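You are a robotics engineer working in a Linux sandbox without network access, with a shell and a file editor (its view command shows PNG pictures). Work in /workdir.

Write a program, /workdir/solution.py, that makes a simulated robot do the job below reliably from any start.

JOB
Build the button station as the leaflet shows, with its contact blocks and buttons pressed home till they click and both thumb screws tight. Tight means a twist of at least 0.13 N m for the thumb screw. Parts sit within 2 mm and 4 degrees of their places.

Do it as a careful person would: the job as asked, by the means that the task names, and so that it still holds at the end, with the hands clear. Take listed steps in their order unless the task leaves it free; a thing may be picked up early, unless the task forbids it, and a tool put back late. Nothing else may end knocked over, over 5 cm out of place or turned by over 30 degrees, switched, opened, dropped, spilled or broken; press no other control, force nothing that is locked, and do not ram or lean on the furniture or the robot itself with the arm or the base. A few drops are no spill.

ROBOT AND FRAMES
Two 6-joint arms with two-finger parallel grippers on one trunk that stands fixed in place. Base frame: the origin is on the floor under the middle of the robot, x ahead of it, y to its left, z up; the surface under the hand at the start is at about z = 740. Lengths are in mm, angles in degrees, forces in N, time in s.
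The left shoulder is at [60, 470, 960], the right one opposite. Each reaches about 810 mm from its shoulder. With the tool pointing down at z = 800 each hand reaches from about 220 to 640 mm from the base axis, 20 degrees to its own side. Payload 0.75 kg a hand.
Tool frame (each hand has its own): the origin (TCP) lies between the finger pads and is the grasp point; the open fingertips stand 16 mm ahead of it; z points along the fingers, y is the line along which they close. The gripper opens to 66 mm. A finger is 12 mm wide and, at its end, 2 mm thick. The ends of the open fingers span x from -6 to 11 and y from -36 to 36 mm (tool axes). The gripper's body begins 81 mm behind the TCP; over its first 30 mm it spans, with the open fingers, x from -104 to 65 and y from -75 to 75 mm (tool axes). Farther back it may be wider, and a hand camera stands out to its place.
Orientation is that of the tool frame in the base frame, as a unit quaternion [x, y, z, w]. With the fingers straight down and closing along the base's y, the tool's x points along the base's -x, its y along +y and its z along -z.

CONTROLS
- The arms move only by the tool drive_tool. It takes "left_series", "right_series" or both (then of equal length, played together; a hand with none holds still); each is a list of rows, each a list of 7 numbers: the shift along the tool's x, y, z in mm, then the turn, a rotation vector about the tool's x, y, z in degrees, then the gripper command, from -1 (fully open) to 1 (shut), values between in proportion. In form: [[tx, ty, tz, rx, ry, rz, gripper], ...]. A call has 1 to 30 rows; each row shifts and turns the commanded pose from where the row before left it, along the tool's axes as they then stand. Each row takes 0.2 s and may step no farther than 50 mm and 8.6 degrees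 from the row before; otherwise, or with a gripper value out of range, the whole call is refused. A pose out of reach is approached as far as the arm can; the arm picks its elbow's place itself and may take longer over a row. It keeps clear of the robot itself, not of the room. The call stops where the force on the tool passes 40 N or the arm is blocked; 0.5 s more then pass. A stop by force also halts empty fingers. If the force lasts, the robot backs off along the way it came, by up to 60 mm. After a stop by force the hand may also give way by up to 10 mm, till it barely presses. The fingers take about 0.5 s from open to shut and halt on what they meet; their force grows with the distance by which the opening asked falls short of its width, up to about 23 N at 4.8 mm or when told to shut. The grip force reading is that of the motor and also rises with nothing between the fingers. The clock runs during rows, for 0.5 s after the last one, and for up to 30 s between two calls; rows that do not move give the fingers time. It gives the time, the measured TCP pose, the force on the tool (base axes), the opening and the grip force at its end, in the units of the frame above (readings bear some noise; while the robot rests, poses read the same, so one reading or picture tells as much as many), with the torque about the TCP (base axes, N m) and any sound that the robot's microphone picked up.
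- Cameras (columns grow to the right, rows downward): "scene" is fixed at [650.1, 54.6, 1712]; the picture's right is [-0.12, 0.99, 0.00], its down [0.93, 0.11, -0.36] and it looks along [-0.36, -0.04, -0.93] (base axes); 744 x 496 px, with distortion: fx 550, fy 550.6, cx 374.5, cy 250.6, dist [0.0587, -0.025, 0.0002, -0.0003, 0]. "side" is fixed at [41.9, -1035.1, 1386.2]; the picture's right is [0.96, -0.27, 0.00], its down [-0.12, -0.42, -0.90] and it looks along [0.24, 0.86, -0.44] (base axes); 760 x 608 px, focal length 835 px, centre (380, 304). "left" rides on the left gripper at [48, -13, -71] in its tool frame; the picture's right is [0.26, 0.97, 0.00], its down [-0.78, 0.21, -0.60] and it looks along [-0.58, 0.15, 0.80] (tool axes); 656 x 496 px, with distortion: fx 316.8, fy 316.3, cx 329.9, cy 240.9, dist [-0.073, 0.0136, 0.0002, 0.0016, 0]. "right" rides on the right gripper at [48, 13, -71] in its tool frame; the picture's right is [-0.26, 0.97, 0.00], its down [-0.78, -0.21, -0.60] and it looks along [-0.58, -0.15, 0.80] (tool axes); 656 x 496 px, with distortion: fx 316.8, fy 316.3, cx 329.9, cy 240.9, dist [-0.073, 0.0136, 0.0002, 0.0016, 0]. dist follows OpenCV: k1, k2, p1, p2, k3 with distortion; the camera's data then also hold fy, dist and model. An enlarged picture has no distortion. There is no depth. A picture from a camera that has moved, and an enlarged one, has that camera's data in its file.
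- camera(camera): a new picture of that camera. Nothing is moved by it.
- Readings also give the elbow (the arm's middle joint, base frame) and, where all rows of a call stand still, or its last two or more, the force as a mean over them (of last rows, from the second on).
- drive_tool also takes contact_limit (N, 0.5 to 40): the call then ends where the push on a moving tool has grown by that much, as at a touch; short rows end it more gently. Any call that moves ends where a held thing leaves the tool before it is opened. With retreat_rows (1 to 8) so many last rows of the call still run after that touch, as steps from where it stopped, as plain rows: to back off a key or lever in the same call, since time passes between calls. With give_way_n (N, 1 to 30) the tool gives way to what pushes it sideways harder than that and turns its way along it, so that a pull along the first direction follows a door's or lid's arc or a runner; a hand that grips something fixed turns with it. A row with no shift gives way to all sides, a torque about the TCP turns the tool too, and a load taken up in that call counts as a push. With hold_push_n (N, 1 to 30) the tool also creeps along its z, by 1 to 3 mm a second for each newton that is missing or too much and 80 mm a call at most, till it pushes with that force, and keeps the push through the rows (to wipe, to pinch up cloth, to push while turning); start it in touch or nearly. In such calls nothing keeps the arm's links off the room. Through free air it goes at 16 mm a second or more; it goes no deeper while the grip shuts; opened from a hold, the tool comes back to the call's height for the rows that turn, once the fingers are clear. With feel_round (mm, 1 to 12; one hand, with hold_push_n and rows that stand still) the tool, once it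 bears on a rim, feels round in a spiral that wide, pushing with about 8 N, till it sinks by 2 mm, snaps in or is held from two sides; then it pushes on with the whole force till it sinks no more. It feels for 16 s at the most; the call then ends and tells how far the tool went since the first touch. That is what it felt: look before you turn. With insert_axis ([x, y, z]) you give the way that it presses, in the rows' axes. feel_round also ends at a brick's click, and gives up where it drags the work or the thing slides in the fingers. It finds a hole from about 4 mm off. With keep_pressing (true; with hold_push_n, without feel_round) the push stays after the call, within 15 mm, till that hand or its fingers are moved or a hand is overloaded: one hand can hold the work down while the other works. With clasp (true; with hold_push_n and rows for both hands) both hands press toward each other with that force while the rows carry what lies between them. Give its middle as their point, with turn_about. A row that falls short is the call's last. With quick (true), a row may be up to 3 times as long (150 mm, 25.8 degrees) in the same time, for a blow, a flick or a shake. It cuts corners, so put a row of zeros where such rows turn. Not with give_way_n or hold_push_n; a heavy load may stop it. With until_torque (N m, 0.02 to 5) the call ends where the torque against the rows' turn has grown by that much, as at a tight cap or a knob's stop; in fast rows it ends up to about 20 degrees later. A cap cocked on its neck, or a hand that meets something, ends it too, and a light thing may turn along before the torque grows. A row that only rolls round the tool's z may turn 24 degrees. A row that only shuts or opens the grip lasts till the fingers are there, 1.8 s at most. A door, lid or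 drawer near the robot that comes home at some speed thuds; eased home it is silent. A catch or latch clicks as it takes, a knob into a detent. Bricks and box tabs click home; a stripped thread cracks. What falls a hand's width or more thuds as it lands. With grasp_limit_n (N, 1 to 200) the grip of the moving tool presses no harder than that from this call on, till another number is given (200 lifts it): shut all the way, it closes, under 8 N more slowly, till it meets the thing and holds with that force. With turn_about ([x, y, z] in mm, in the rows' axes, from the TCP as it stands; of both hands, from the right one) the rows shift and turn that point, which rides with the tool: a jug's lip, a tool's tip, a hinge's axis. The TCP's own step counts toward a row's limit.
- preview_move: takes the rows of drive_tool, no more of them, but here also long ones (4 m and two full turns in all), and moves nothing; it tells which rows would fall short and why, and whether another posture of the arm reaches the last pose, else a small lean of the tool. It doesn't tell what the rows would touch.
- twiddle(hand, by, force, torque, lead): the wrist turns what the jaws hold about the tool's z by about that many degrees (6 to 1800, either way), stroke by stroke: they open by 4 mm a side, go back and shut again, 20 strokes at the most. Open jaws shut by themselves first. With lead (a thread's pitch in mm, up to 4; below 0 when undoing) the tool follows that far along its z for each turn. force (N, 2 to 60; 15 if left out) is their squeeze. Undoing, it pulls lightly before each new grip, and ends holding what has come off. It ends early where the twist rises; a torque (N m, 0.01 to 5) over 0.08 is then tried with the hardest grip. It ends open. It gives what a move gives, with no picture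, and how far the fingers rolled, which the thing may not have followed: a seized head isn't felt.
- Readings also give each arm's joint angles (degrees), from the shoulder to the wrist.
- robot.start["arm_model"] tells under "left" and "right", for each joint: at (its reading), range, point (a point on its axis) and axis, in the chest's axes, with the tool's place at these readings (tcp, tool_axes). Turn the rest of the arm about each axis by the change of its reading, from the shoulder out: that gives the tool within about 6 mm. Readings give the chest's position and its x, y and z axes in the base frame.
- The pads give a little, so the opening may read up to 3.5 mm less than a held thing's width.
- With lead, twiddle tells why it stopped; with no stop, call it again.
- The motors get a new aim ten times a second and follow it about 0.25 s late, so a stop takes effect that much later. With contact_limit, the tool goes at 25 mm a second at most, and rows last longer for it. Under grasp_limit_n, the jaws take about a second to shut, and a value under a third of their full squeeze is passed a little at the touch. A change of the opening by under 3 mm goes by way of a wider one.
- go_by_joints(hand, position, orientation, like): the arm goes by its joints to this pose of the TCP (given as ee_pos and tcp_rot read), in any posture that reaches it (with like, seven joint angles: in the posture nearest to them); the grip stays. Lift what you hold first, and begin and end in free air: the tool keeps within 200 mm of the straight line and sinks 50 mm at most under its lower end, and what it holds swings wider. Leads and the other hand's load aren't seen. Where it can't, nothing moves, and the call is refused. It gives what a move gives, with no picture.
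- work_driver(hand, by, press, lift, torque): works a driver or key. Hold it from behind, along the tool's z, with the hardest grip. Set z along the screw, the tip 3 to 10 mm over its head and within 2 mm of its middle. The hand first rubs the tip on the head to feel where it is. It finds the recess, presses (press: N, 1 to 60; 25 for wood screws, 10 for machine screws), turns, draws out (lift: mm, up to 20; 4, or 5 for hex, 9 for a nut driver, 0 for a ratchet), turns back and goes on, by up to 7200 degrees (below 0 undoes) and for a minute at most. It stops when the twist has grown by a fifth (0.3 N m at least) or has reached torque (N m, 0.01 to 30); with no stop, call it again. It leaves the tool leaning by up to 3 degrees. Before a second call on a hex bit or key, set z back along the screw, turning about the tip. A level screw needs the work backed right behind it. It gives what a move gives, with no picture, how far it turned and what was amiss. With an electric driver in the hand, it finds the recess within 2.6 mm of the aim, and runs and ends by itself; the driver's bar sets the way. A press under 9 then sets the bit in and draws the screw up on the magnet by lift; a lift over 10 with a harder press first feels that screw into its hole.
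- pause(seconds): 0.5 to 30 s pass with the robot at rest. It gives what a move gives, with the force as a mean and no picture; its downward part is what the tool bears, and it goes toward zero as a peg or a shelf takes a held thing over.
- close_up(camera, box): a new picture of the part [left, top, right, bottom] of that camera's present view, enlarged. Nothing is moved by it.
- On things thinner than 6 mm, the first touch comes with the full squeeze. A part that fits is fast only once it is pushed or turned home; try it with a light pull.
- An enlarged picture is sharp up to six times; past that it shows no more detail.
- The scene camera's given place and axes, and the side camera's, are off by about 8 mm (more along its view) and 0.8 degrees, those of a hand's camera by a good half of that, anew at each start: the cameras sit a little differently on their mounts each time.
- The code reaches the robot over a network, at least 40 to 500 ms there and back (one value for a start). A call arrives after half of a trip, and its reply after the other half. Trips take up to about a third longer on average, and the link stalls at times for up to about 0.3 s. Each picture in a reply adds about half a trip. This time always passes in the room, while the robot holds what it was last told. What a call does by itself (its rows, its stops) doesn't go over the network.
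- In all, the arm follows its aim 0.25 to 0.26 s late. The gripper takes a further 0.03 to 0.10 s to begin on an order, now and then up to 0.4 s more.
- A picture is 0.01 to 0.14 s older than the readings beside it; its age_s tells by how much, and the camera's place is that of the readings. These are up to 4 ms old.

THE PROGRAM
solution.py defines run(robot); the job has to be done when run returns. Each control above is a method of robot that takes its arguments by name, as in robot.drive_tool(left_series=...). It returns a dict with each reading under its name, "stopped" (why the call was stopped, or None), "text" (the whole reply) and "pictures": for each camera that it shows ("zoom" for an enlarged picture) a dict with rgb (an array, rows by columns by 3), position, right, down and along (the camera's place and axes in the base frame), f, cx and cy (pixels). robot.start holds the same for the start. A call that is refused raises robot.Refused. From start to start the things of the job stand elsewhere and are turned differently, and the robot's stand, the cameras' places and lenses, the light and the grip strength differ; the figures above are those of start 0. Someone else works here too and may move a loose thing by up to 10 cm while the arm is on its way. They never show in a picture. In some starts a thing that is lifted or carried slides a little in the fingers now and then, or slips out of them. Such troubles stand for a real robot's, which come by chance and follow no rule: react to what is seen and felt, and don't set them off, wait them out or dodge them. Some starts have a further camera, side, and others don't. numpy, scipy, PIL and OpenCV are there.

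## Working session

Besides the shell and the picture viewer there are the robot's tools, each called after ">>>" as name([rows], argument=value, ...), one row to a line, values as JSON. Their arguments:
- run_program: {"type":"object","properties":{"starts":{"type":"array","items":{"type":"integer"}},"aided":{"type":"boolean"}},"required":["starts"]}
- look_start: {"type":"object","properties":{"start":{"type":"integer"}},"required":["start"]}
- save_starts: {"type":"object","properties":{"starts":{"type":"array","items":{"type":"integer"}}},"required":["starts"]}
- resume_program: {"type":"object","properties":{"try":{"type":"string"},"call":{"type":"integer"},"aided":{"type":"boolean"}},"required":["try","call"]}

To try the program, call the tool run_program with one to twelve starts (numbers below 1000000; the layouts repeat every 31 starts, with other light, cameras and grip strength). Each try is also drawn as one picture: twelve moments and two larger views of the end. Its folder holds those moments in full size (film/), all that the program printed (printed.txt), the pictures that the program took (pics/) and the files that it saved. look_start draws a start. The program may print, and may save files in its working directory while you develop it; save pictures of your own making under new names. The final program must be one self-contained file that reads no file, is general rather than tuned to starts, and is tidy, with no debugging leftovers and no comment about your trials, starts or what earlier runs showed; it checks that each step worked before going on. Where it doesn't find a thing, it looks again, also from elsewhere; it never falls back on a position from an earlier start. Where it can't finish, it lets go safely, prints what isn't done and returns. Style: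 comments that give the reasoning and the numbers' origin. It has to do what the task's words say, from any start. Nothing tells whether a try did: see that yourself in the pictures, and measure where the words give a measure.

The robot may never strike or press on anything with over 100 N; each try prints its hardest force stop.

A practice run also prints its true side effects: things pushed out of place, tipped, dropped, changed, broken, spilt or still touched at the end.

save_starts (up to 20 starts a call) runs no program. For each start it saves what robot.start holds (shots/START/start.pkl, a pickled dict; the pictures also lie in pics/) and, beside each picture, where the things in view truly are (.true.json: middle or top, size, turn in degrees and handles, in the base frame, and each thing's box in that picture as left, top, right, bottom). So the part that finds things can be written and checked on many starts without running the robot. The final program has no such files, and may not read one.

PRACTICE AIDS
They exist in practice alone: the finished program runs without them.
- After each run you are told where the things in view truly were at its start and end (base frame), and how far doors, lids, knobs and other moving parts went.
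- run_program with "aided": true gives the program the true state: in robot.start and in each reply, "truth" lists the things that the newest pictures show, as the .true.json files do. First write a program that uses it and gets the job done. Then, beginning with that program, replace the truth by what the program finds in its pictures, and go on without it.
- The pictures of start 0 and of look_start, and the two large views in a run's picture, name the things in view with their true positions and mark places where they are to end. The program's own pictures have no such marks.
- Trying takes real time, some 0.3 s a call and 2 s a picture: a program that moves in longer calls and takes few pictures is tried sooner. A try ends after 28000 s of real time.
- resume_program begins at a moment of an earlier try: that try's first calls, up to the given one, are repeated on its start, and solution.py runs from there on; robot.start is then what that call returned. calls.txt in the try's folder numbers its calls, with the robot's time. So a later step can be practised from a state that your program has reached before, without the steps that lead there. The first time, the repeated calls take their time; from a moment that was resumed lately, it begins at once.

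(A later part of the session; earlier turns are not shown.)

```bash
cd /workdir; cat dev/recorder.py dev/devkit.py dev/base.py dev/x5.py dev/off.py dev/jt.py; ls runs/022_start3 runs/022_start3/film
```

```text
import json as _json, time as _time
class Recorder:
    """Development only: logs every call."""
    def __init__(self, robot):
        self._r=robot; self.start=robot.start; self.Refused=robot.Refused; self.n=0; self.tag=''
        self._f=open('calls.jsonl','w'); self._log('start',{},robot.start)
    def _log(self,name,k,r):
        d={a:b for a,b in r.items() if a not in('pictures','arm_model')}
        if 'truth' in d and name!='start' and not r.get('pictures'): d.pop('truth')
        self._f.write(_json.dumps(dict(n=self.n,call=name,tag=self.tag,args=k,r=d,pics=list(r.get('pictures',{}))),default=lambda o:np.asarray(o).tolist())+'\n'); self._f.flush()
    def __getattr__(self,name):
        def call(**k):
            self.n+=1
            try: r=getattr(self._r,name)(**k)
            except self.Refused as e:
                self._log(name,k,{'refused':str(e)}); raise
            self._log(name,k,r); return r
        return call

import pickle as _pickle, time as _t
np.set_printoptions(precision=2, suppress=True, linewidth=200)
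_logf=open('log.txt','w')
_REC=[None]
def log(*a):
    print(f'[{_REC[0].n if _REC[0] else 0}]',*a,file=_logf,flush=True)
def dump(job,name):
    w=job.world
    _pickle.dump(dict(x=w.x,P=w.P,gains=w.gains,gaps=w.gaps,leaflet=w.leaflet,edge=w.table_edge,parts=[(p.pose,p.seat) for p in w.parts],n=job.robot.n,
        arms={s:dict(q=a.q,gap=a.gap,opening=a.opening,lean=a.lean,aim=a.aim,hold=a.hold,parked=a.parked,part=w.parts.index(a.part) if a.part else None) for s,a in job.arms.items()}),open(name,'wb'))
def restore(job,name):
    d=_pickle.load(open(name,'rb')); w=job.world
    w.x,w.P,w.gains,w.gaps,w.leaflet,w.table_edge=d['x'],d['P'],d['gains'],d['gaps'],d['leaflet'],d['edge']
    for p,(a,b) in zip(w.parts,d['parts']): p.pose,p.seat=a,b
    for s,v in d['arms'].items():
        a=job.arms[s]; a.__dict__.update(v); a.part=None if v['part'] is None else w.parts[v['part']]
_learn=World.learn
def _learn2(self,picture,search=False,fingers=False,held=None):
    t=_t.process_time(); before=picture.pose; ok=_learn(self,picture,search,fingers,held); f=self.last_fit
    log('learn',picture.camera,'fingers'*fingers,ok,f'sup {f.support:.2f} n {f.count} chi {f.x@f.x:.1f} moved',untwist(inv(before)@picture.pose).round(1),'board',self.x[:6].round(1),f'{_t.process_time()-t:.1f}s')
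    return ok
World.learn=_learn2
def tiltof(T): return angle(T[:3,2],Z)
def tail(r):
    keys=('clock','left_','right_','left joints','right joints','chest')
    return ' / '.join(l for l in r['text'].split('\n') if not l.startswith(keys))
def state(arm,r):
    s=arm.side
    return f"tool {arm.tool[:3,3].round(1)} F {r.get(s+'_force')} gap {r[s+'_finger_gap']} gf {r[s+'_grip_force']} t {r['clock']} stop {r['stopped']} :: {tail(r)}"
Job.log_aim=lambda self,off,r: log('aim',off.round(1),r.round(1),f'sup {self.last.support:.2f}')
Job.log_take=lambda self,off: log('take off',off.round(1))
def _log_enter(self,arm,seat):
    heard=arm.heard; q=arm.q
    T=inv(self.world.station()@seat)@self.inspect(arm)@inv(arm.hold)
    log('entered',arm.part.name,untwist(T).round(1),heard,'e',(arm.q-inverse(arm.side,arm.aim)).round(1) if arm.aim is not None else None,f'sup {self.last.support:.2f}')
Job.log_enter=_log_enter
import os as _os
_JOB=[None]; _init=Job.__init__
def _init2(self,robot): _init(self,robot); _JOB[0]=self
Job.__init__=_init2
_shoot=World.shoot
def _shoot2(self,camera,box=None):
    if _REC[0] and _JOB[0]: _os.makedirs('snap',exist_ok=True); dump(_JOB[0],f'snap/{_REC[0].n+1}.pkl')
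    return _shoot(self,camera,box)
World.shoot=_shoot2
BASE_RUN='010_start3'

def simple(job,part,seat,final):
    w=job.world
    for _ in range(5):
        if part.pose is None: job.survey()
        m=Planner(w,part,w.station()@seat).next_move()
        if not m: log('skip',part.name); return
        log(part.name,m.side,m.final,round(m.total,1),'tilt',round(angle(m.take[:3,2],-Z)),round(angle(m.put[:3,2],-Z)))
        ok=job.take(part,m); arm=job.arms[m.side]; log('took',ok,arm.gap)
        if not ok: continue
        if m.final:
            final(arm,part.kind.likest(seat,inv(w.station())@m.goal)); break
        job.set_down(arm,m.goal)
    arm.look(); dump(job,f'after_{part.name.split()[0]}.pkl')

def run(robot):
    robot=_REC[0]=Recorder(robot); job=Job(robot); w=job.world
    restore(job,'/workdir/runs/%s/world.pkl'%BASE_RUN)
    simple(job,w.cover,shift(LEDGE*Z),job.enter)
    for part,y,side in zip(w.screws,SCREW_Y,('right','left')):
        simple(job,part,shift([0,y,20]),job.stand)
        arm=job.use(side)
        def height():
            pic=arm.look(); seat,part.seat=part.seat,None
            patch=patch_round(w,pic,apply(w.station()@seat,SCREW.centre),30,w.fixed()+w.loose()); f=Sighting(patch,SCREW,'black',w.station()@seat).refine(3,1)
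            part.seat=shift([0,y,(inv(w.station())@f.pose)[2,3]]); log('screw',untwist(inv(w.station())@f.pose).round(1),f.support)
        poses=np.array([w.station()@part.seat@shift(49*Z)@turn(Z*a)@turn(180*Y)@shift(-16*Z) for a in range(0,360,10)])
        T=poses[np.abs(arm.joints(poses)[:,5]).argmin()]
        T=poses[np.abs(arm.joints(poses)[:,5]).argmin()]
        arm.opening=OPEN; arm.travel(shift(30*Z)@T); height()
        T[2,3]=apply(w.station()@part.seat,65*Z)[2]
        arm.opening=31; arm.creep(shift(12*Z)@T); arm.creep(T); log('off',untwist(inv(T)@arm.tool).round(1),arm.q)
        def roll(by,per=24,drop=0,**kw):
            n=int(np.ceil(abs(by)/per)); row=np.array([0,0,drop/n,0,0,by/n]); r=arm.send([row]*n,**kw)
            for _ in range(n): arm.aim=arm.aim@twist(row)
            log('roll',by,'e',(arm.q-inverse(side,arm.aim)).round(1),'q5',arm.q[5],'T',r[side+'_torque'],'F',r[side+'_force'],'gap',arm.gap,r['clock'],r['stopped'],tail(r)); return r
        s=SIDE[side]; roll(-160-s*arm.q[5]); tight=0
        for k in range(9):
            arm.grip(0); z=part.seat[2,3]-k*0.71
            for j in range(1 if z>11.3 else 8):
                roll(320 if z>11.3 else 40,drop=0.7 if z>11.3 else 0.09)
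                if abs((arm.q-inverse(side,arm.aim))[5])>1.0: tight+=1
            if side=='right' and tight: break
            if tight>9: break
            arm.grip(31); roll(-320)
        arm.relax(); arm.grip(31); arm.line(shift(30*Z)@arm.tool)
        arm.opening=OPEN; arm.travel(shift(30*Z)@T); height()
exec(open('/workdir/dev/lib.py').read())
class Fake:
    n=0
    start={f'{s}_{k}':v for s in SIDE for k,v in (('joint angles',[0.]*7),('finger_gap',66))}
    def camera(self,camera): return {'pictures':{camera:self.data}}
os.chdir('/tmp'); exec(open('/workdir/dev/devkit.py').read()); os.chdir('/workdir')
def log(*a): print(*a)
def filedata(f):
    d=json.load(open(f[:-4]+'.json')); d['rgb']=cv2.imread(f)[:,:,::-1]; return d
def at_call(run,n):
    """The job as it was just before picture call n, with a robot that gives that picture."""
    L=load(run); c=[c for c in L if c['n']==n][0]; f=Fake(); f.data=picdata(c); job=Job(f)
    restore(job,f'/workdir/runs/{run}/snap/{n}.pkl'); return job,job.arms.get(c['pics'][0])
def crop(fit,scale=3,half=110):
    im=draw(fit,0,scale); c=(np.median(fit.detail[1],0)*scale).astype(int); h=half*scale
    im=cv2.copyMakeBorder(im,h,h,h,h,0); return im[c[1]:c[1]+2*h,c[0]:c[0]+2*h]
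exec(open('/workdir/dev/lib.py').read())
run,side,a,b=sys.argv[1:5]
last=None
for c in load(run)[1:]:
    if c['pics']==[side] and int(a)<=c['n']<=int(b):
        d=json.load(open(c['file']+'.json')); T=pose(Rotation.from_matrix(np.column_stack([d['right'],d['down'],d['along']])).as_matrix(),d['position'])
        q=inverse(side,T@inv(MOUNT[side])); aim=inverse(side,pickle.load(open(f'/workdir/runs/{run}/snap/{c["n"]}.pkl','rb'))['arms'][side]['aim'])
        if last is not None: print(c['n'],'daim',aim-last[0],'dq',q-last[1],'e',q-aim)
        last=aim,q
print(q)
runs/022_start3:
after_cover.pkl
after_first.pkl
after_second.pkl
calls.jsonl
calls.txt
film
film.png
log.txt
pics
printed.txt
snap
solution.py

runs/022_start3/film:
00_106s.png
01_119s.png
02_146s.png
03_163s.png
04_195s.png
05_219s.png
06_258s.png
07_292s.png
08_346s.png
09_385s.png
10_451s.png
11_478s.png
```

View /workdir/runs/022_start3/film.png

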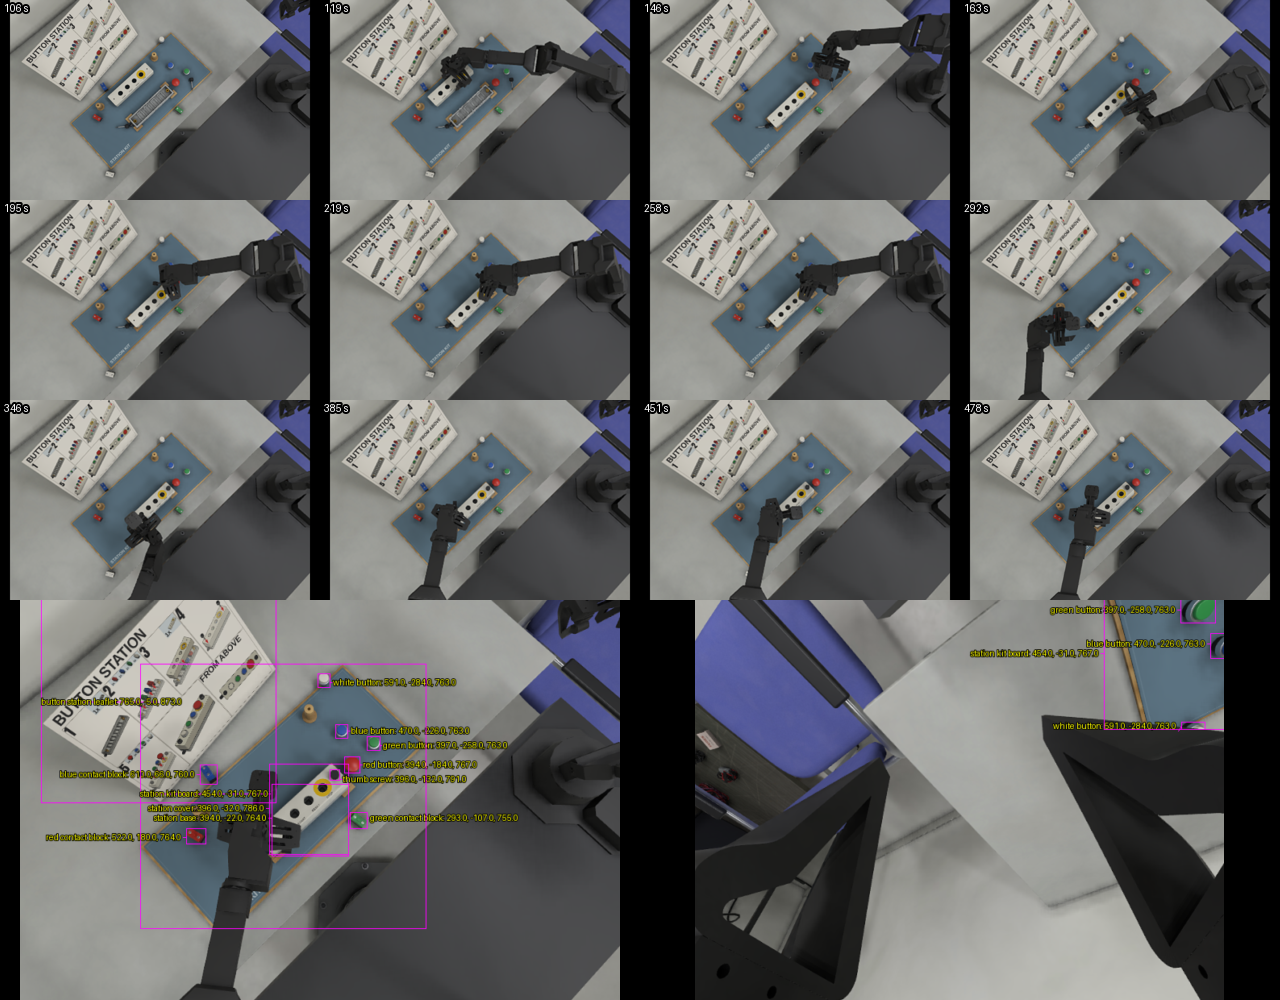

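```bash
cd /workdir; grep -v learn runs/022_start3/log.txt | cut -c1-200 | head -120
```

```text
[0] cover right True 5.6 tilt 25 25
[6] take off [-0.2  0.2  0.4  1.1  0.2  0.3]
[7] took True 57.3
[9] aim [  4.8   2.9 -10. ] [11.5  0.   1.2  0.   1.  -2.2 -1.7] sup 0.83
[11] aim [-1.1  1.  -2.9] [ 1.9  0.   0.   0.   0.5 -0.3  0. ] sup 0.84
[13] aim [-0.3 -0.  -2.5] [ 0.8  0.   0.   0.   0.3 -0.1 -0.3] sup 0.84
[15] entered cover [ 1.5  1.6  1.9  0.  -0.6 -0. ]  e [ 0.5 -0.5  1.  -0.2  0.3  0.7] sup 0.85
[19] first thumb screw right True 8.6 tilt 25 65
[26] take off [ 0.2  0.6  0.9 -0.6  0.1  0.3]
[27] took True 18.5
[29] aim [  0.    1.6 -14.1] [14.2  0.   1.8  0.  -0.9 -0.9  1.5] sup 0.79
[31] aim [-0.3 -0.3 -0.3] [ 0.7  0.  -0.   0.   0.  -0.1 -0.9] sup 0.82
[33] aim [-0.2  0.1  1.2] [ 0.8  0.  -0.   0.   0.1 -0.1 -0.8] sup 0.80
[35] aim [-0.5  0.1  1.4] [ 1.4  0.  -0.   0.   0.2 -0.1 -0.8] sup 0.82
[37] aim [0.5 1.  2.5] [ 0.4  0.  -0.   0.  -0.1 -0.  -0. ] sup 0.82
[39] entered first thumb screw [-1.8 -2.1  6.2  1.  -0.2  0.9]  e [-0.1 -0.2  0.3  0.1  0.3 -1.4] sup 0.78
[41] entered first thumb screw [ -6.5  -0.2  19.4  -3.2 -11.2  -2. ]  e [-1.6 -0.8 -0.1 -0.8  1.  -0.4] sup 0.60
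[47] screw [   0.4 -101.    14.1    0.2   -0.1   -2.6] 0.7925708057377264
[49] off [ 1.9  0.7  1.2 -0.1  0.6 -0. ] [43.  33.4 86.5  6.4 60.9 -3.9]
[50] roll -156.1 e [0.1 0.5 0.2 0.1 0.4 0.3] q5 -159.7 T [-0.02, -0.03, -0.03] F [-0.8, 0.1, 0.4] gap 31.1 190.6 None 
[52] roll 320 e [-0.4  0.4  0.1 -0.1  0.5 -0.4] q5 159.6 T [0.16, 0.04, -0.02] F [-1.3, -1.5, -0.2] gap 18.3 195.2 None 
[54] roll -320 e [-0.1  0.4  0.1 -0.1  0.5  0.4] q5 -159.6 T [-0.02, -0.02, 0.04] F [0.5, -0.4, 0.7] gap 31.5 200.1 None 
[56] roll 320 e [-0.3  0.4 -0.  -0.2  0.7 -0.5] q5 159.5 T [-0.03, 0.1, 0.01] F [1.4, 0.2, -0.1] gap 18.1 204.8 None 
[58] roll -320 e [-0.1  0.5  0.1 -0.2  0.6  0.1] q5 -159.9 T [-0.07, 0.06, 0.03] F [1.8, 0.6, 0.8] gap 31.2 209.5 None 
[60] roll 320 e [-0.3  0.5 -0.1 -0.2  0.8 -0.5] q5 159.5 T [-0.02, 0.14, 0.03] F [0.3, 0.1, -0.7] gap 18.5 214.1 None 
[62] roll -320 e [-0.1  0.5  0.1 -0.1  0.6  0.5] q5 -159.5 T [-0.1, 0.07, 0.03] F [2.0, 2.1, -0.2] gap 30.8 218.7 None 
[64] roll 320 e [-0.3  0.4  0.1 -0.1  0.5 -0.3] q5 159.7 T [-0.04, 0.24, 0.04] F [2.7, 0.0, 1.6] gap 18.3 223.5 None 
[66] roll -320 e [-0.1  0.4  0.1 -0.1  0.7  0.4] q5 -159.6 T [-0.02, 0.07, 0.01] F [-0.1, -0.4, 0.5] gap 31.1 228.1 None 
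[68] roll 40 e [0.3 0.4 0.1 0.  0.6 0.1] q5 -119.9 T [0.05, -0.05, 0.01] F [-0.2, 0.8, 1.1] gap 18.4 230.6 None 
[69] roll 40 e [ 0.3  0.4  0.   0.2  0.1 -0.9] q5 -80.9 T [0.06, -0.08, 0.05] F [3.3, 4.3, -0.5] gap 18.4 231.7 None 
[70] roll 40 e [ 0.3  0.4 -0.1  0.1 -0.  -0.8] q5 -40.8 T [0.11, -0.26, 0.0] F [4.6, 5.6, 0.0] gap 18.4 232.8 None 
[71] roll 40 e [ 0.2  0.4 -0.2 -0.3  0.1 -0.1] q5 -0.1 T [0.1, -0.2, 0.01] F [3.2, 3.4, 0.2] gap 18.5 233.9 None 
[72] roll 40 e [-0.2  0.4 -0.2 -0.1  0.4 -0.4] q5 39.6 T [0.19, -0.08, 0.01] F [2.4, 1.3, 0.6] gap 18.4 235.0 None 
[73] roll 40 e [-0.5  0.4 -0.1 -0.1  0.6 -0.5] q5 79.5 T [0.24, -0.26, 0.03] F [0.8, -1.0, -0.1] gap 18.4 236.2 None 
[74] roll 40 e [-0.4  0.4 -0.1 -0.3  0.8 -0.1] q5 119.9 T [0.1, -0.01, 0.0] F [0.1, -0.1, 1.0] gap 18.4 237.6 None 
[75] roll 40 e [-0.3  0.4  0.  -0.3  0.8 -0.4] q5 159.6 T [0.08, -0.06, 0.03] F [0.1, -0.6, -0.2] gap 18.4 238.7 None 
[77] roll -320 e [-0.1  0.4  0.1 -0.2  0.7  0.4] q5 -159.6 T [0.06, -0.06, -0.01] F [-1.3, 0.3, -0.1] gap 31.4 243.3 None 
[79] roll 40 e [ 0.1  0.5  0.1  0.1  0.7 -0.8] q5 -120.8 T [0.14, 0.0, 0.0] F [-1.0, 1.0, 0.0] gap 18.4 245.5 None 
[80] roll 40 e [ 0.3  0.4  0.1 -0.1  0.2 -0.4] q5 -80.4 T [0.12, -0.07, 0.04] F [3.0, 3.7, -0.3] gap 18.4 246.6 None 
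[81] roll 40 e [ 0.3  0.4 -0.  -0.2 -0.  -0.4] q5 -40.4 T [0.22, -0.32, 0.01] F [2.1, 3.6, -0.2] gap 18.4 247.8 None 
[82] roll 40 e [ 0.   0.4 -0.1 -0.1  0.2 -0.5] q5 -0.5 T [0.17, -0.25, -0.01] F [3.7, 3.9, -0.4] gap 18.4 248.9 None 
[83] roll 40 e [-0.2  0.4 -0.2 -0.1  0.5 -0.5] q5 39.5 T [0.25, -0.09, -0.04] F [2.1, 0.1, -0.2] gap 18.4 250.0 None 
[84] roll 40 e [-0.3  0.4 -0.2 -0.3  0.8 -0.3] q5 79.7 T [0.16, 0.04, 0.02] F [3.5, 1.7, 1.1] gap 18.4 251.1 None 
[85] roll 40 e [-0.5  0.4 -0.1  0.   1.  -0.6] q5 119.4 T [-0.01, 0.07, 0.04] F [2.4, 0.3, -0.2] gap 18.4 252.3 None 
[86] roll 40 e [-0.4  0.4 -0.   0.   0.9 -0.7] q5 159.3 T [0.02, 0.16, 0.08] F [2.2, 1.2, 0.2] gap 18.4 253.4 None 
[88] roll -320 e [-0.1  0.4 -0.   0.   1.   0.3] q5 -159.7 T [-0.01, -0.03, -0.02] F [0.6, 0.4, -1.0] gap 30.4 258.2 None 
[90] roll 40 e [ 0.1  0.4 -0.   0.   0.8 -0.4] q5 -120.4 T [0.26, 0.02, 0.0] F [-0.5, 0.4, 0.7] gap 18.5 260.4 None 
[91] roll 40 e [ 0.2  0.4 -0.   0.1  0.4 -0.7] q5 -80.7 T [0.25, -0.26, 0.03] F [1.6, 2.1, -0.6] gap 18.5 261.7 None 
[92] roll 40 e [ 0.2  0.4 -0.  -0.1  0.2 -0.7] q5 -40.7 T [0.13, -0.3, 0.02] F [2.8, 3.6, 0.2] gap 18.5 262.9 None 
[93] roll 40 e [ 0.   0.4 -0.1 -0.2  0.2 -0.6] q5 -0.6 T [-0.09, -0.22, 0.03] F [4.2, 3.4, 0.5] gap 18.3 264.0 None 
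[94] roll 40 e [-0.2  0.3 -0.1 -0.1  0.6 -0.6] q5 39.4 T [0.28, -0.14, 0.02] F [1.8, 1.3, 1.1] gap 18.0 265.1 None 
[95] roll 40 e [-0.3  0.3 -0.1 -0.2  0.7 -1.1] q5 78.9 T [0.15, -0.09, 0.07] F [1.3, -0.2, -0.8] gap 18.0 266.2 None 
[96] roll 40 e [-0.2  0.3 -0.1 -0.3  0.8 -1.6] q5 118.4 T [-0.02, 0.07, 0.19] F [2.9, 2.8, 0.8] gap 18.7 267.3 None 
[97] roll 40 e [-0.1  0.3 -0.1 -0.3  0.8 -0.8] q5 159.2 T [-0.02, 0.07, 0.11] F [1.5, 2.0, -0.7] gap 18.6 268.6 None 
[102] screw [  -0.8 -102.8   10.3    0.3   -0.2    0.4] 0.78064912952957
[102] second thumb screw left False 16.3 tilt 25 25
[109] take off [-0.6 -0.7  1.5  0.5  0.   0. ]
[110] took True 18.3
[116] second thumb screw left True 3.9 tilt 45 45
[122] take off [-0.3 -0.5 -0.2 -0.1 -0.2  0.2]
[123] took True 18.3
[125] aim [ 2.5 -7.7 -8.5] [11.7  0.   1.3  0.  -2.  -1.9  3.1] sup 0.68
[127] aim [-0.6 -0.8 -1. ] [ 1.2  0.   0.   0.   0.1 -0.3 -0.4] sup 0.71
[129] aim [ 0.4 -1.8  0.7] [ 4.6  0.7  0.   0.  -1.8  0.7  1.5] sup 0.73
[131] aim [ 0.2  2.5 -3.1] [ 1.7  0.   0.   0.  -0.1  0.3 -0.4] sup 0.73
[133] aim [-0.7  1.  -3.4] [ 0.5  0.   0.   0.   0.1 -0.  -0.4] sup 0.74
[135] entered second thumb screw [-0.6  0.   0.7  0.3  0.3 -0.3]  e [-0.1  0.5  0.4  0.5 -0.1 -0.2] sup 0.76
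[137] entered second thumb screw [ 0.9 -0.6  1.5  0.3  0.3 -0.1]  e [-0.2  0.4  0.4  0.3 -0.3 -0.2] sup 0.87
[143] screw [  0.8 100.4  13.4  -0.1  -0.1   1.3] 0.7921123035564605
[145] off [-1.   0.3 -2.4 -0.3  1.3 -0. ] [51.1 44.1 66.7 -3.6 72.3  1.3]
[146] roll -158.7 e [ 0.1  0.6  0.9  0.  -0.2 -0.5] q5 159.5 T [-0.1, 0.02, 0.03] F [-3.2, 4.8, -0.1] gap 30.9 355.4 None 
[148] roll 320 e [-0.1  0.6  0.7  0.  -0.1  0.4] q5 -159.6 T [0.09, -0.02, -0.02] F [-1.5, 2.4, 1.5] gap 18.6 360.0 None 
[150] roll -320 e [ 0.   0.7  0.6  0.1 -0.2 -0.4] q5 159.6 T [0.05, 0.07, 0.05] F [-0.8, 0.6, 0.1] gap 31.6 364.6 None 
[152] roll 320 e [ 0.   0.7  0.5 -0.1 -0.1  0.3] q5 -159.7 T [-0.1, -0.18, 0.01] F [-1.1, 3.1, 0.5] gap 18.7 369.4 None 
[154] roll -320 e [ 0.   0.7  0.6  0.1 -0.2 -0.2] q5 159.8 T [-0.04, 0.0, 0.02] F [-2.4, 3.1, 0.2] gap 31.5 374.0 None 
[156] roll 320 e [-0.1  0.7  0.5 -0.1 -0.   0.5] q5 -159.5 T [-0.12, -0.2, -0.01] F [-2.8, 3.1, -1.1] gap 18.2 378.6 None 
[158] roll -320 e [-0.1  0.7  0.5  0.  -0.  -0.4] q5 159.6 T [0.11, 0.09, -0.01] F [0.8, -1.6, 1.1] gap 31.0 383.4 None 
[160] roll 40 e [0.1 0.7 0.5 0.  0.1 0.3] q5 120.3 T [0.1, -0.02, 0.03] F [-0.4, 0.0, 1.6] gap 18.6 385.7 None 
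[161] roll 40 e [0.  0.7 0.4 0.  0.2 0.3] q5 80.3 T [-0.09, -0.17, 0.01] F [-2.4, 2.8, 5.4] gap 18.6 386.8 None 
[162] roll 40 e [-0.1  0.7  0.4  0.   0.3  0.4] q5 40.4 T [0.1, 0.04, 0.0] F [0.0, 0.4, -0.8] gap 18.6 387.9 None 
[163] roll 40 e [-0.2  0.7  0.4  0.   0.3  0.3] q5 0.3 T [-0.08, -0.15, -0.02] F [-3.2, 5.3, 0.3] gap 18.6 389.1 None 
[164] roll 40 e [-0.2  0.7  0.3  0.   0.4  0.4] q5 -39.6 T [-0.07, -0.07, 0.03] F [-2.4, 4.9, -0.2] gap 18.5 390.2 None 
[165] roll 40 e [-0.2  0.7  0.3 -0.1  0.1  0.6] q5 -79.4 T [-0.08, 0.01, 0.04] F [1.1, -0.4, 0.5] gap 18.5 391.3 None 
[166] roll 40 e [-0.2  0.7  0.5 -0.1 -0.1  0.5] q5 -119.5 T [-0.08, 0.02, 0.07] F [2.2, -2.0, -0.7] gap 18.5 392.4 None 
[167] roll 40 e [-0.1  0.7  0.5  0.   0.1  0.2] q5 -159.8 T [-0.01, -0.22, -0.02] F [-2.0, 2.0, 0.0] gap 18.5 393.5 None 
[169] roll -320 e [-0.1  0.7  0.5  0.1 -0.1 -0.5] q5 159.5 T [0.07, 0.02, -0.02] F [3.1, -3.9, -0.2] gap 31.4 398.1 None 
[171] roll 40 e [0.1 0.8 0.5 0.  0.1 0.6] q5 120.6 T [-0.08, -0.15, 0.02] F [0.2, -0.3, 5.6] gap 18.6 400.4 None 
[172] roll 40 e [0.  0.6 0.5 0.  0.3 0.5] q5 80.5 T [-0.16, -0.19, -0.02] F [-2.8, 2.4, 5.1] gap 18.6 401.5 None 
[173] roll 40 e [-0.1  0.6  0.5  0.1  0.4  0.4] q5 40.4 T [-0.16, -0.06, 0.02] F [-1.6, 1.9, 3.5] gap 18.6 402.6 None 
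[174] roll 40 e [-0.2  0.6  0.5  0.   0.4  0.6] q5 0.6 T [0.07, 0.06, -0.01] F [0.5, 0.0, -0.1] gap 18.6 403.7 None 
[175] roll 40 e [-0.2  0.6  0.5 -0.1  0.3  0.6] q5 -39.4 T [-0.13, -0.11, 0.03] F [-1.3, 3.4, -0.4] gap 18.3 404.9 None 
[176] roll 40 e [-0.2  0.6  0.5 -0.2  0.1  0.6] q5 -79.4 T [0.03, -0.01, 0.03] F [1.3, -1.4, -0.1] gap 18.2 406.0 None 
[177] roll 40 e [-0.2  0.6  0.5 -0.1  0.2  0.4] q5 -119.6 T [-0.05, -0.11, -0.04] F [0.2, 0.7, 0.0] gap 18.2 407.1 None 
[178] roll 40 e [0.  0.6 0.5 0.  0.1 0.4] q5 -159.6 T [0.15, -0.03, 0.03] F [-1.4, 1.4, 0.5] gap 18.3 408.2 None 
[180] roll -320 e [ 0.   0.7  0.6  0.   0.2 -0.2] q5 159.8 T [-0.06, -0.05, -0.03] F [-2.0, 2.4, -0.4] gap 31.1 412.8 None 
[182] roll 40 e [0.  0.7 0.5 0.  0.3 0.7] q5 120.7 T [-0.05, -0.13, 0.04] F [-1.8, 2.0, 0.3] gap 18.4 415.1 None 
[183] roll 40 e [-0.1  0.7  0.4  0.   0.3  0.5] q5 80.5 T [-0.07, -0.19, -0.02] F [0.0, 0.8, 1.4] gap 18.4 416.2 None 
[184] roll 40 e [-0.1  0.7  0.5  0.   0.3  0.4] q5 40.4 T [0.01, -0.03, 0.01] F [1.1, -1.7, 0.4] gap 18.4 417.3 None 
[185] roll 40 e [-0.1  0.7  0.5  0.   0.4  0.4] q5 0.4 T [0.07, 0.04, 0.02] F [-0.3, 1.5, 0.5] gap 18.3 418.4 None 
[186] roll 40 e [-0.2  0.7  0.5 -0.1  0.3  0.5] q5 -39.5 T [0.06, 0.0, -0.01] F [-0.3, -0.4, 2.0] gap 18.3 419.5 None 
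[187] roll 40 e [-0.2  0.7  0.4 -0.1  0.3  0.4] q5 -79.6 T [-0.09, -0.18, 0.05] F [-1.9, 3.3, -0.4] gap 18.3 420.8 None 
[188] roll 40 e [-0.2  0.7  0.4 -0.1  0.3  0.3] q5 -119.7 T [-0.04, -0.06, 0.03] F [0.1, 0.0, 0.7] gap 18.3 422.0 None 
[189] roll 40 e [-0.1  0.7  0.3  0.   0.4  0.8] q5 -159.2 T [-0.05, -0.01, 0.07] F [-2.2, 2.7, -0.2] gap 18.3 423.1 None 
[191] roll -320 e [ 0.   0.7  0.4  0.   0.3 -0.2] q5 159.8 T [-0.08, -0.08, 0.0] F [-3.2, 2.7, 0.0] gap 31.4 427.7 None 
[193] roll 40 e [0.  0.6 0.3 0.  0.5 0.6] q5 120.6 T [-0.11, -0.19, 0.04] F [-3.5, 5.0, -0.5] gap 18.7 429.9 None 
[194] roll 40 e [0.  0.6 0.3 0.  0.5 0.7] q5 80.7 T [-0.19, -0.13, 0.05] F [-1.0, 0.8, 3.2] gap 18.7 431.1 None 
[195] roll 40 e [-0.1  0.6  0.3  0.   0.6  0.3] q5 40.3 T [-0.05, -0.15, 0.03] F [-3.0, 3.7, 2.1] gap 18.7 432.2 None 
[196] roll 40 e [-0.2  0.6  0.3 -0.1  0.6  0.3] q5 0.3 T [-0.04, -0.13, 0.01] F [-2.0, 2.6, 0.6] gap 18.7 433.3 None 
[197] roll 40 e [-0.2  0.6  0.3 -0.1  0.5  0.6] q5 -39.4 T [0.08, -0.02, 0.1] F [0.5, 1.9, 2.1] gap 18.7 434.4 None 
[198] roll 40 e [-0.2  0.6  0.3 -0.1  0.5  0.6] q5 -79.4 T [-0.05, -0.11, 0.07] F [-0.3, 0.6, 0.0] gap 18.7 435.6 None 
[199] roll 40 e [-0.2  0.6  0.4  0.   0.4  1.4] q5 -118.6 T [0.02, -0.04, 0.1] F [1.0, -0.1, -0.1] gap 18.5 436.8 None 
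[200] roll 40 e [-0.2  0.6  0.3  0.1  0.4  1.2] q5 -158.8 T [-0.04, -0.03, 0.13] F [-2.1, 2.8, 0.2] gap 18.5 437.9 None 
[202] roll -320 e [-0.1  0.6  0.2  0.1  0.4 -0.5] q5 159.5 T [-0.03, 0.0, -0.02] F [2.1, -1.0, 0.0] gap 31.2 442.8 None 
[204] roll 40 e [0.1 0.6 0.2 0.3 0.3 0.8] q5 120.8 T [-0.03, -0.09, 0.07] F [-0.1, -0.1, 0.1] gap 18.6 445.4 None 
[205] roll 40 e [0.8 0.6 0.2 0.4 1.  1.3] q5 81.3 T [-0.06, -0.03, 0.13] F [-3.6, 1.3, 7.3] gap 12.2 446.6 None 
[206] roll 40 e [0.7 0.4 0.3 0.3 1.3 5.5] q5 45.5 T [-0.04, -0.01, -0.01] F [-0.8, 0.3, -0.3] gap 0.0 448.0 stopped in row 2 (left hand): the held thing left the tool; the commanded pose is now the me
[207] roll 40 e [0.8 0.4 0.3 0.4 1.3 5.9] q5 5.9 T [-0.08, -0.12, -0.03] F [-2.2, 1.5, 0.3] gap 0.0 449.1 None 
[208] roll 40 e [0.8 0.4 0.3 0.6 1.4 5.9] q5 -34.1 T [-0.01, -0.03, -0.02] F [-1.2, 0.6, 0.7] gap 0.0 450.2 None 
[209] roll 40 e [0.8 0.3 0.3 0.5 2.1 6.9] q5 -73.1 T [0.0, 0.03, 0.15] F [-4.4, 2.9, 9.2] gap 0.0 451.4 None 
[210] roll 40 e [-0.1 -0.1  0.5  0.3  2.5  6.8] q5 -113.2 T [-0.14, -0.03, 0.19] F [-6.6, 10.2, 11.8] gap 0.0 452.5 None 
```

```bash
cd /workdir; for r in 018_start3 020_start3 021_start3; do echo == $r; python - <<EOF
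import json
for l in open('runs/$r/calls.jsonl'):
    c=json.loads(l)
    if c['call']=='twiddle':
        r=c['r']; print(c['n'],c['args'],{k:v for k,v in r.items() if not k.startswith(('left','right','chest','text'))}); print('   ',' / '.join(x for x in r['text'].split('\n') if not x.startswith(('left_e','right_e','chest','left_j','right_j','left_tcp','right_tcp'))))
EOF
grep -E "screw \[" runs/$r/log.txt; done; cat dev/lib.py | head -60
```

```text
== 018_start3
== 020_start3
51 {'hand': 'right', 'by': 360} {'stopped': None, 'clock': 221.2, 'fingers rolled': 360.0, 'strokes': 4}
    clock: 221.2 / left_force: [-0.4, -0.9, 0.8] / left_mean force: [-0.04, 0.08, -0.17] / left_torque: [0.02, -0.02, -0.04] / left_finger_gap: 65.8 / left_grip_force: 0.0 / right_force: [-2.6, -2.9, -0.2] / right_mean force: [-2.25, -2.05, 0.12] / right_torque: [0.08, -0.13, -0.06] / right_finger_gap: 49.6 / right_grip_force: 0.1 / fingers rolled: 360.0 / strokes: 4
58 {'hand': 'right', 'by': 1800, 'lead': 1, 'torque': 0.2} {'stopped': None, 'clock': 295.6, 'fingers rolled': 700.0, 'strokes': 5}
    clock: 295.6 / left_force: [0.2, -0.1, 0.2] / left_mean force: [-0.03, -0.03, 0.02] / left_torque: [0.01, 0.02, -0.02] / left_finger_gap: 65.8 / left_grip_force: 0.0 / right_force: [2.2, 2.2, -0.4] / right_mean force: [2.65, 2.19, -0.65] / right_torque: [-0.06, 0.04, 0.04] / right_finger_gap: 65.9 / right_grip_force: 0.1 / fingers rolled: 700.0 / strokes: 5
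65 {'hand': 'right', 'by': 1800, 'lead': 1, 'torque': 0.2} {'stopped': None, 'clock': 364.2, 'fingers rolled': 1060.0, 'strokes': 7}
    clock: 364.2 / left_force: [-0.2, -0.3, -1.5] / left_mean force: [0.18, -0.02, 0.22] / left_torque: [-0.02, -0.01, 0.0] / left_finger_gap: 65.8 / left_grip_force: 0.0 / right_force: [3.6, 2.4, 0.0] / right_mean force: [2.3, 2.16, -0.3] / right_torque: [-0.09, 0.08, 0.02] / right_finger_gap: 30.6 / right_grip_force: 0.1 / fingers rolled: 1060.0 / strokes: 7
110 {'hand': 'left', 'by': 360} {'stopped': None, 'clock': 475.4, 'fingers rolled': 360.0, 'strokes': 4}
    clock: 475.4 / left_force: [0.3, 0.1, 0.5] / left_mean force: [0.05, 0.27, -0.24] / left_torque: [-0.04, -0.01, 0.02] / left_finger_gap: 50.8 / left_grip_force: 0.1 / right_force: [0.6, -0.2, 0.3] / right_mean force: [0.12, -0.16, -0.08] / right_torque: [0.01, 0.02, -0.01] / right_finger_gap: 65.5 / right_grip_force: 0.0 / fingers rolled: 360.0 / strokes: 4
117 {'hand': 'left', 'by': 1800, 'lead': 1, 'torque': 0.2} {'stopped': None, 'clock': 558.8, 'fingers rolled': 391.0, 'strokes': 6}
    clock: 558.8 / left_force: [-2.4, 4.1, 0.4] / left_mean force: [-3.45, 3.87, 0.5] / left_torque: [0.01, -0.06, -0.03] / left_finger_gap: 65.7 / left_grip_force: 0.0 / right_force: [0.0, 0.0, -0.1] / right_mean force: [-0.07, -0.05, 0.2] / right_torque: [0.03, 0.01, 0.0] / right_finger_gap: 65.5 / right_grip_force: 0.1 / fingers rolled: 391.0 / strokes: 6
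124 {'hand': 'left', 'by': 1800, 'lead': 1, 'torque': 0.2} {'stopped': None, 'clock': 630.0, 'fingers rolled': 444.0, 'strokes': 8}
    clock: 630.0 / left_force: [0.1, -0.8, 0.7] / left_mean force: [0.82, -1.0, 1.02] / left_torque: [0.11, 0.04, 0.0] / left_finger_gap: 49.7 / left_grip_force: 0.1 / right_force: [-0.3, 0.1, -0.5] / right_mean force: [-0.02, 0.13, 0.05] / right_torque: [-0.01, 0.05, 0.0] / right_finger_gap: 65.5 / right_grip_force: 0.1 / fingers rolled: 444.0 / strokes: 8
[40] entered first thumb screw [ 0.  -0.8  1.5  0.2 -0.1 -0.1]  e [-0.1 -0.   0.3  0.5 -0.2 -0.4] sup 0.87
[42] entered first thumb screw [-0.   1.9 -0.7  0.3  0.1 -0.1]  e [ 0.   0.1  0.4  0.6  0.1 -0.6] sup 0.81
[48] screw [   0.5 -100.5   14.2    0.1   -0.1    0.6] 0.8004959792941232
[55] screw [  -0.1 -101.    13.6    0.1   -0.1   -2.2] 0.8061777909093403
[62] screw [   0.1 -100.8   12.     0.2   -0.1   -0.8] 0.7911864273244787
[69] screw [   0.4 -100.8    9.6    0.1   -0.1   -0.6] 0.8175016898146049
[99] entered second thumb screw [-0.1 -0.5 -0.6  0.4  0.4  0. ]  e [-0.1  0.5  0.4  0.4 -0.6  0.2] sup 0.84
[101] entered second thumb screw [-0.7  0.1  0.   0.6  0.4  0.3]  e [ 0.   0.6  0.5  0.2 -0.   0.6] sup 0.82
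[107] screw [  0.3 100.6  13.1  -0.2  -0.1   1.1] 0.7716973687796574
[114] screw [  0.1 101.   12.6  -0.2  -0.1  -0.4] 0.7651434825895972
[121] screw [  0.4 101.1  11.8  -0.1  -0.1  -1.7] 0.759242288824886
[128] screw [  0.6 100.5  10.7  -0.1  -0.1   1.3] 0.7702830123046122
== 021_start3
import glob, pickle, time, sys, os, json
for _f in sorted(glob.glob('/workdir/src/[a-z]_*.py')):
    exec(compile(open(_f).read(), _f, 'exec'))
np.set_printoptions(precision=2, suppress=True, linewidth=170)
def draw(fit, k=0, scale=1):
    edges, uv, miss, w = fit.detail
    o = sum(len(e.owner) for e in edges[:k]); e = edges[k]; n = len(e.owner)
    im = (np.clip(e.picture.rgb, 0, 1) * 255).astype(np.uint8)[:, :, ::-1].copy()
    im = cv2.resize(im, None, fx=scale, fy=scale, interpolation=cv2.INTER_CUBIC)
    for p, m, ww, a in zip(uv[o:o+n], miss[o:o+n], w[o:o+n], e.across):
        c = (0, 255, 0) if ww > .4 else (0, 255, 255) if ww > .1 else (0, 0, 255)
        P = ((p + .5) * scale - .5) * 16
        cv2.circle(im, tuple(int(v) for v in P), 14, c, -1, cv2.LINE_AA, 4)
    return im
def grid(ims, cols, name='/workdir/view/a.png', sc=1):
    h = max(i.shape[0] for i in ims); w = max(i.shape[1] for i in ims)
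    S = np.zeros(((len(ims) + cols - 1) // cols * h, cols * w, 3), np.uint8)
    for k, im in enumerate(ims):
        S[k // cols * h:k // cols * h + im.shape[0], k % cols * w:k % cols * w + im.shape[1]] = im
    if sc != 1: S = cv2.resize(S, None, fx=sc, fy=sc, interpolation=cv2.INTER_AREA if sc < 1 else cv2.INTER_CUBIC)
    cv2.imwrite(name, S)
def bgr(rgb): return (np.clip(rgb, 0, 1) * 255).astype(np.uint8)[:, :, ::-1].copy()
def load(run):
    L=[json.loads(l) for l in open(f'/workdir/runs/{run}/calls.jsonl')]
    last=L[0]['r']
    for c in L:
        if 'clock' in c['r']: last=c['r']
        c['read']=last; c['run']=run
    files=sorted((f for f in glob.glob(f'/workdir/runs/{run}/pics/*.json') if not os.path.basename(f).startswith('000') and 'true' not in f),key=lambda f:int(os.path.basename(f).split('_')[0]))
    cs=[c for c in L[1:] if c['pics']]
    for c,f in zip(cs,files[max(0,len(files)-len(cs)):]): c['file']=f[:-5]
    return L
def picdata(c,cam=None):
    cam=cam or c['pics'][0]
    b=c.get('file') or f"/workdir/runs/{c['run']}/pics/000_{cam}"
    d=json.load(open(b+'.json')); d['rgb']=cv2.imread(b+'.png')[:,:,::-1]
    return d
def jq(r,side): return np.array(r[side+'_joint angles'])[[0,1,3,4,5,6]]
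def rp(r,side): return pose(Rotation.from_quat(r[side+'_tcp_rot']).as_matrix(),r[side+'_ee_pos'])
def sources(meshes, local):
    """for each local point: global vertex ids and t of the nearest edge"""
    off=np.cumsum([0]+[len(m.points) for m in meshes]); V=np.vstack([m.points for m in meshes])
    E=np.vstack([m.edges[:,:2]+o for m,o in zip(meshes,off)])
    a=V[E[:,0]].astype('f'); d=(V[E[:,1]]-V[E[:,0]]).astype('f'); loc=local.astype('f')
    t=np.clip((loc@d.T-(a*d).sum(1))/(d*d).sum(1),0,1)
    dist=sum((loc[:,None,k]-a[None,:,k]-t*d[None,:,k])**2 for k in range(3))
    i=dist.argmin(1)
    return E[i,0],E[i,1],t[np.arange(len(i)),i]
def dims_step(fits, make, D, keys, item=0, prior=1.0):
    """one Gauss-Newton step on the dimensions; fits are refined Fits"""
    M=make(D); V=np.vstack([m.points for m in M])
    dV=[(np.vstack([m.points for m in make({**D,k:D[k]+.01})])-V)/.01 for k in keys]
    H=np.eye(len(keys))/prior**2; g=np.zeros(len(keys))
    for f in fits:
        edges,uv,miss,w=f.detail
        _,J=f.linear(edges); items=f.place(f.x)
        A=np.einsum('ni,nik->nk',np.vstack([e.across for e in edges]),J)
        Bs=[]
        for e,it in zip(edges,items):
            i0,i1,t=sources(M,e.local); p0=e.pixels(it); own=(np.isin(e.owner,item))[:,None]
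```

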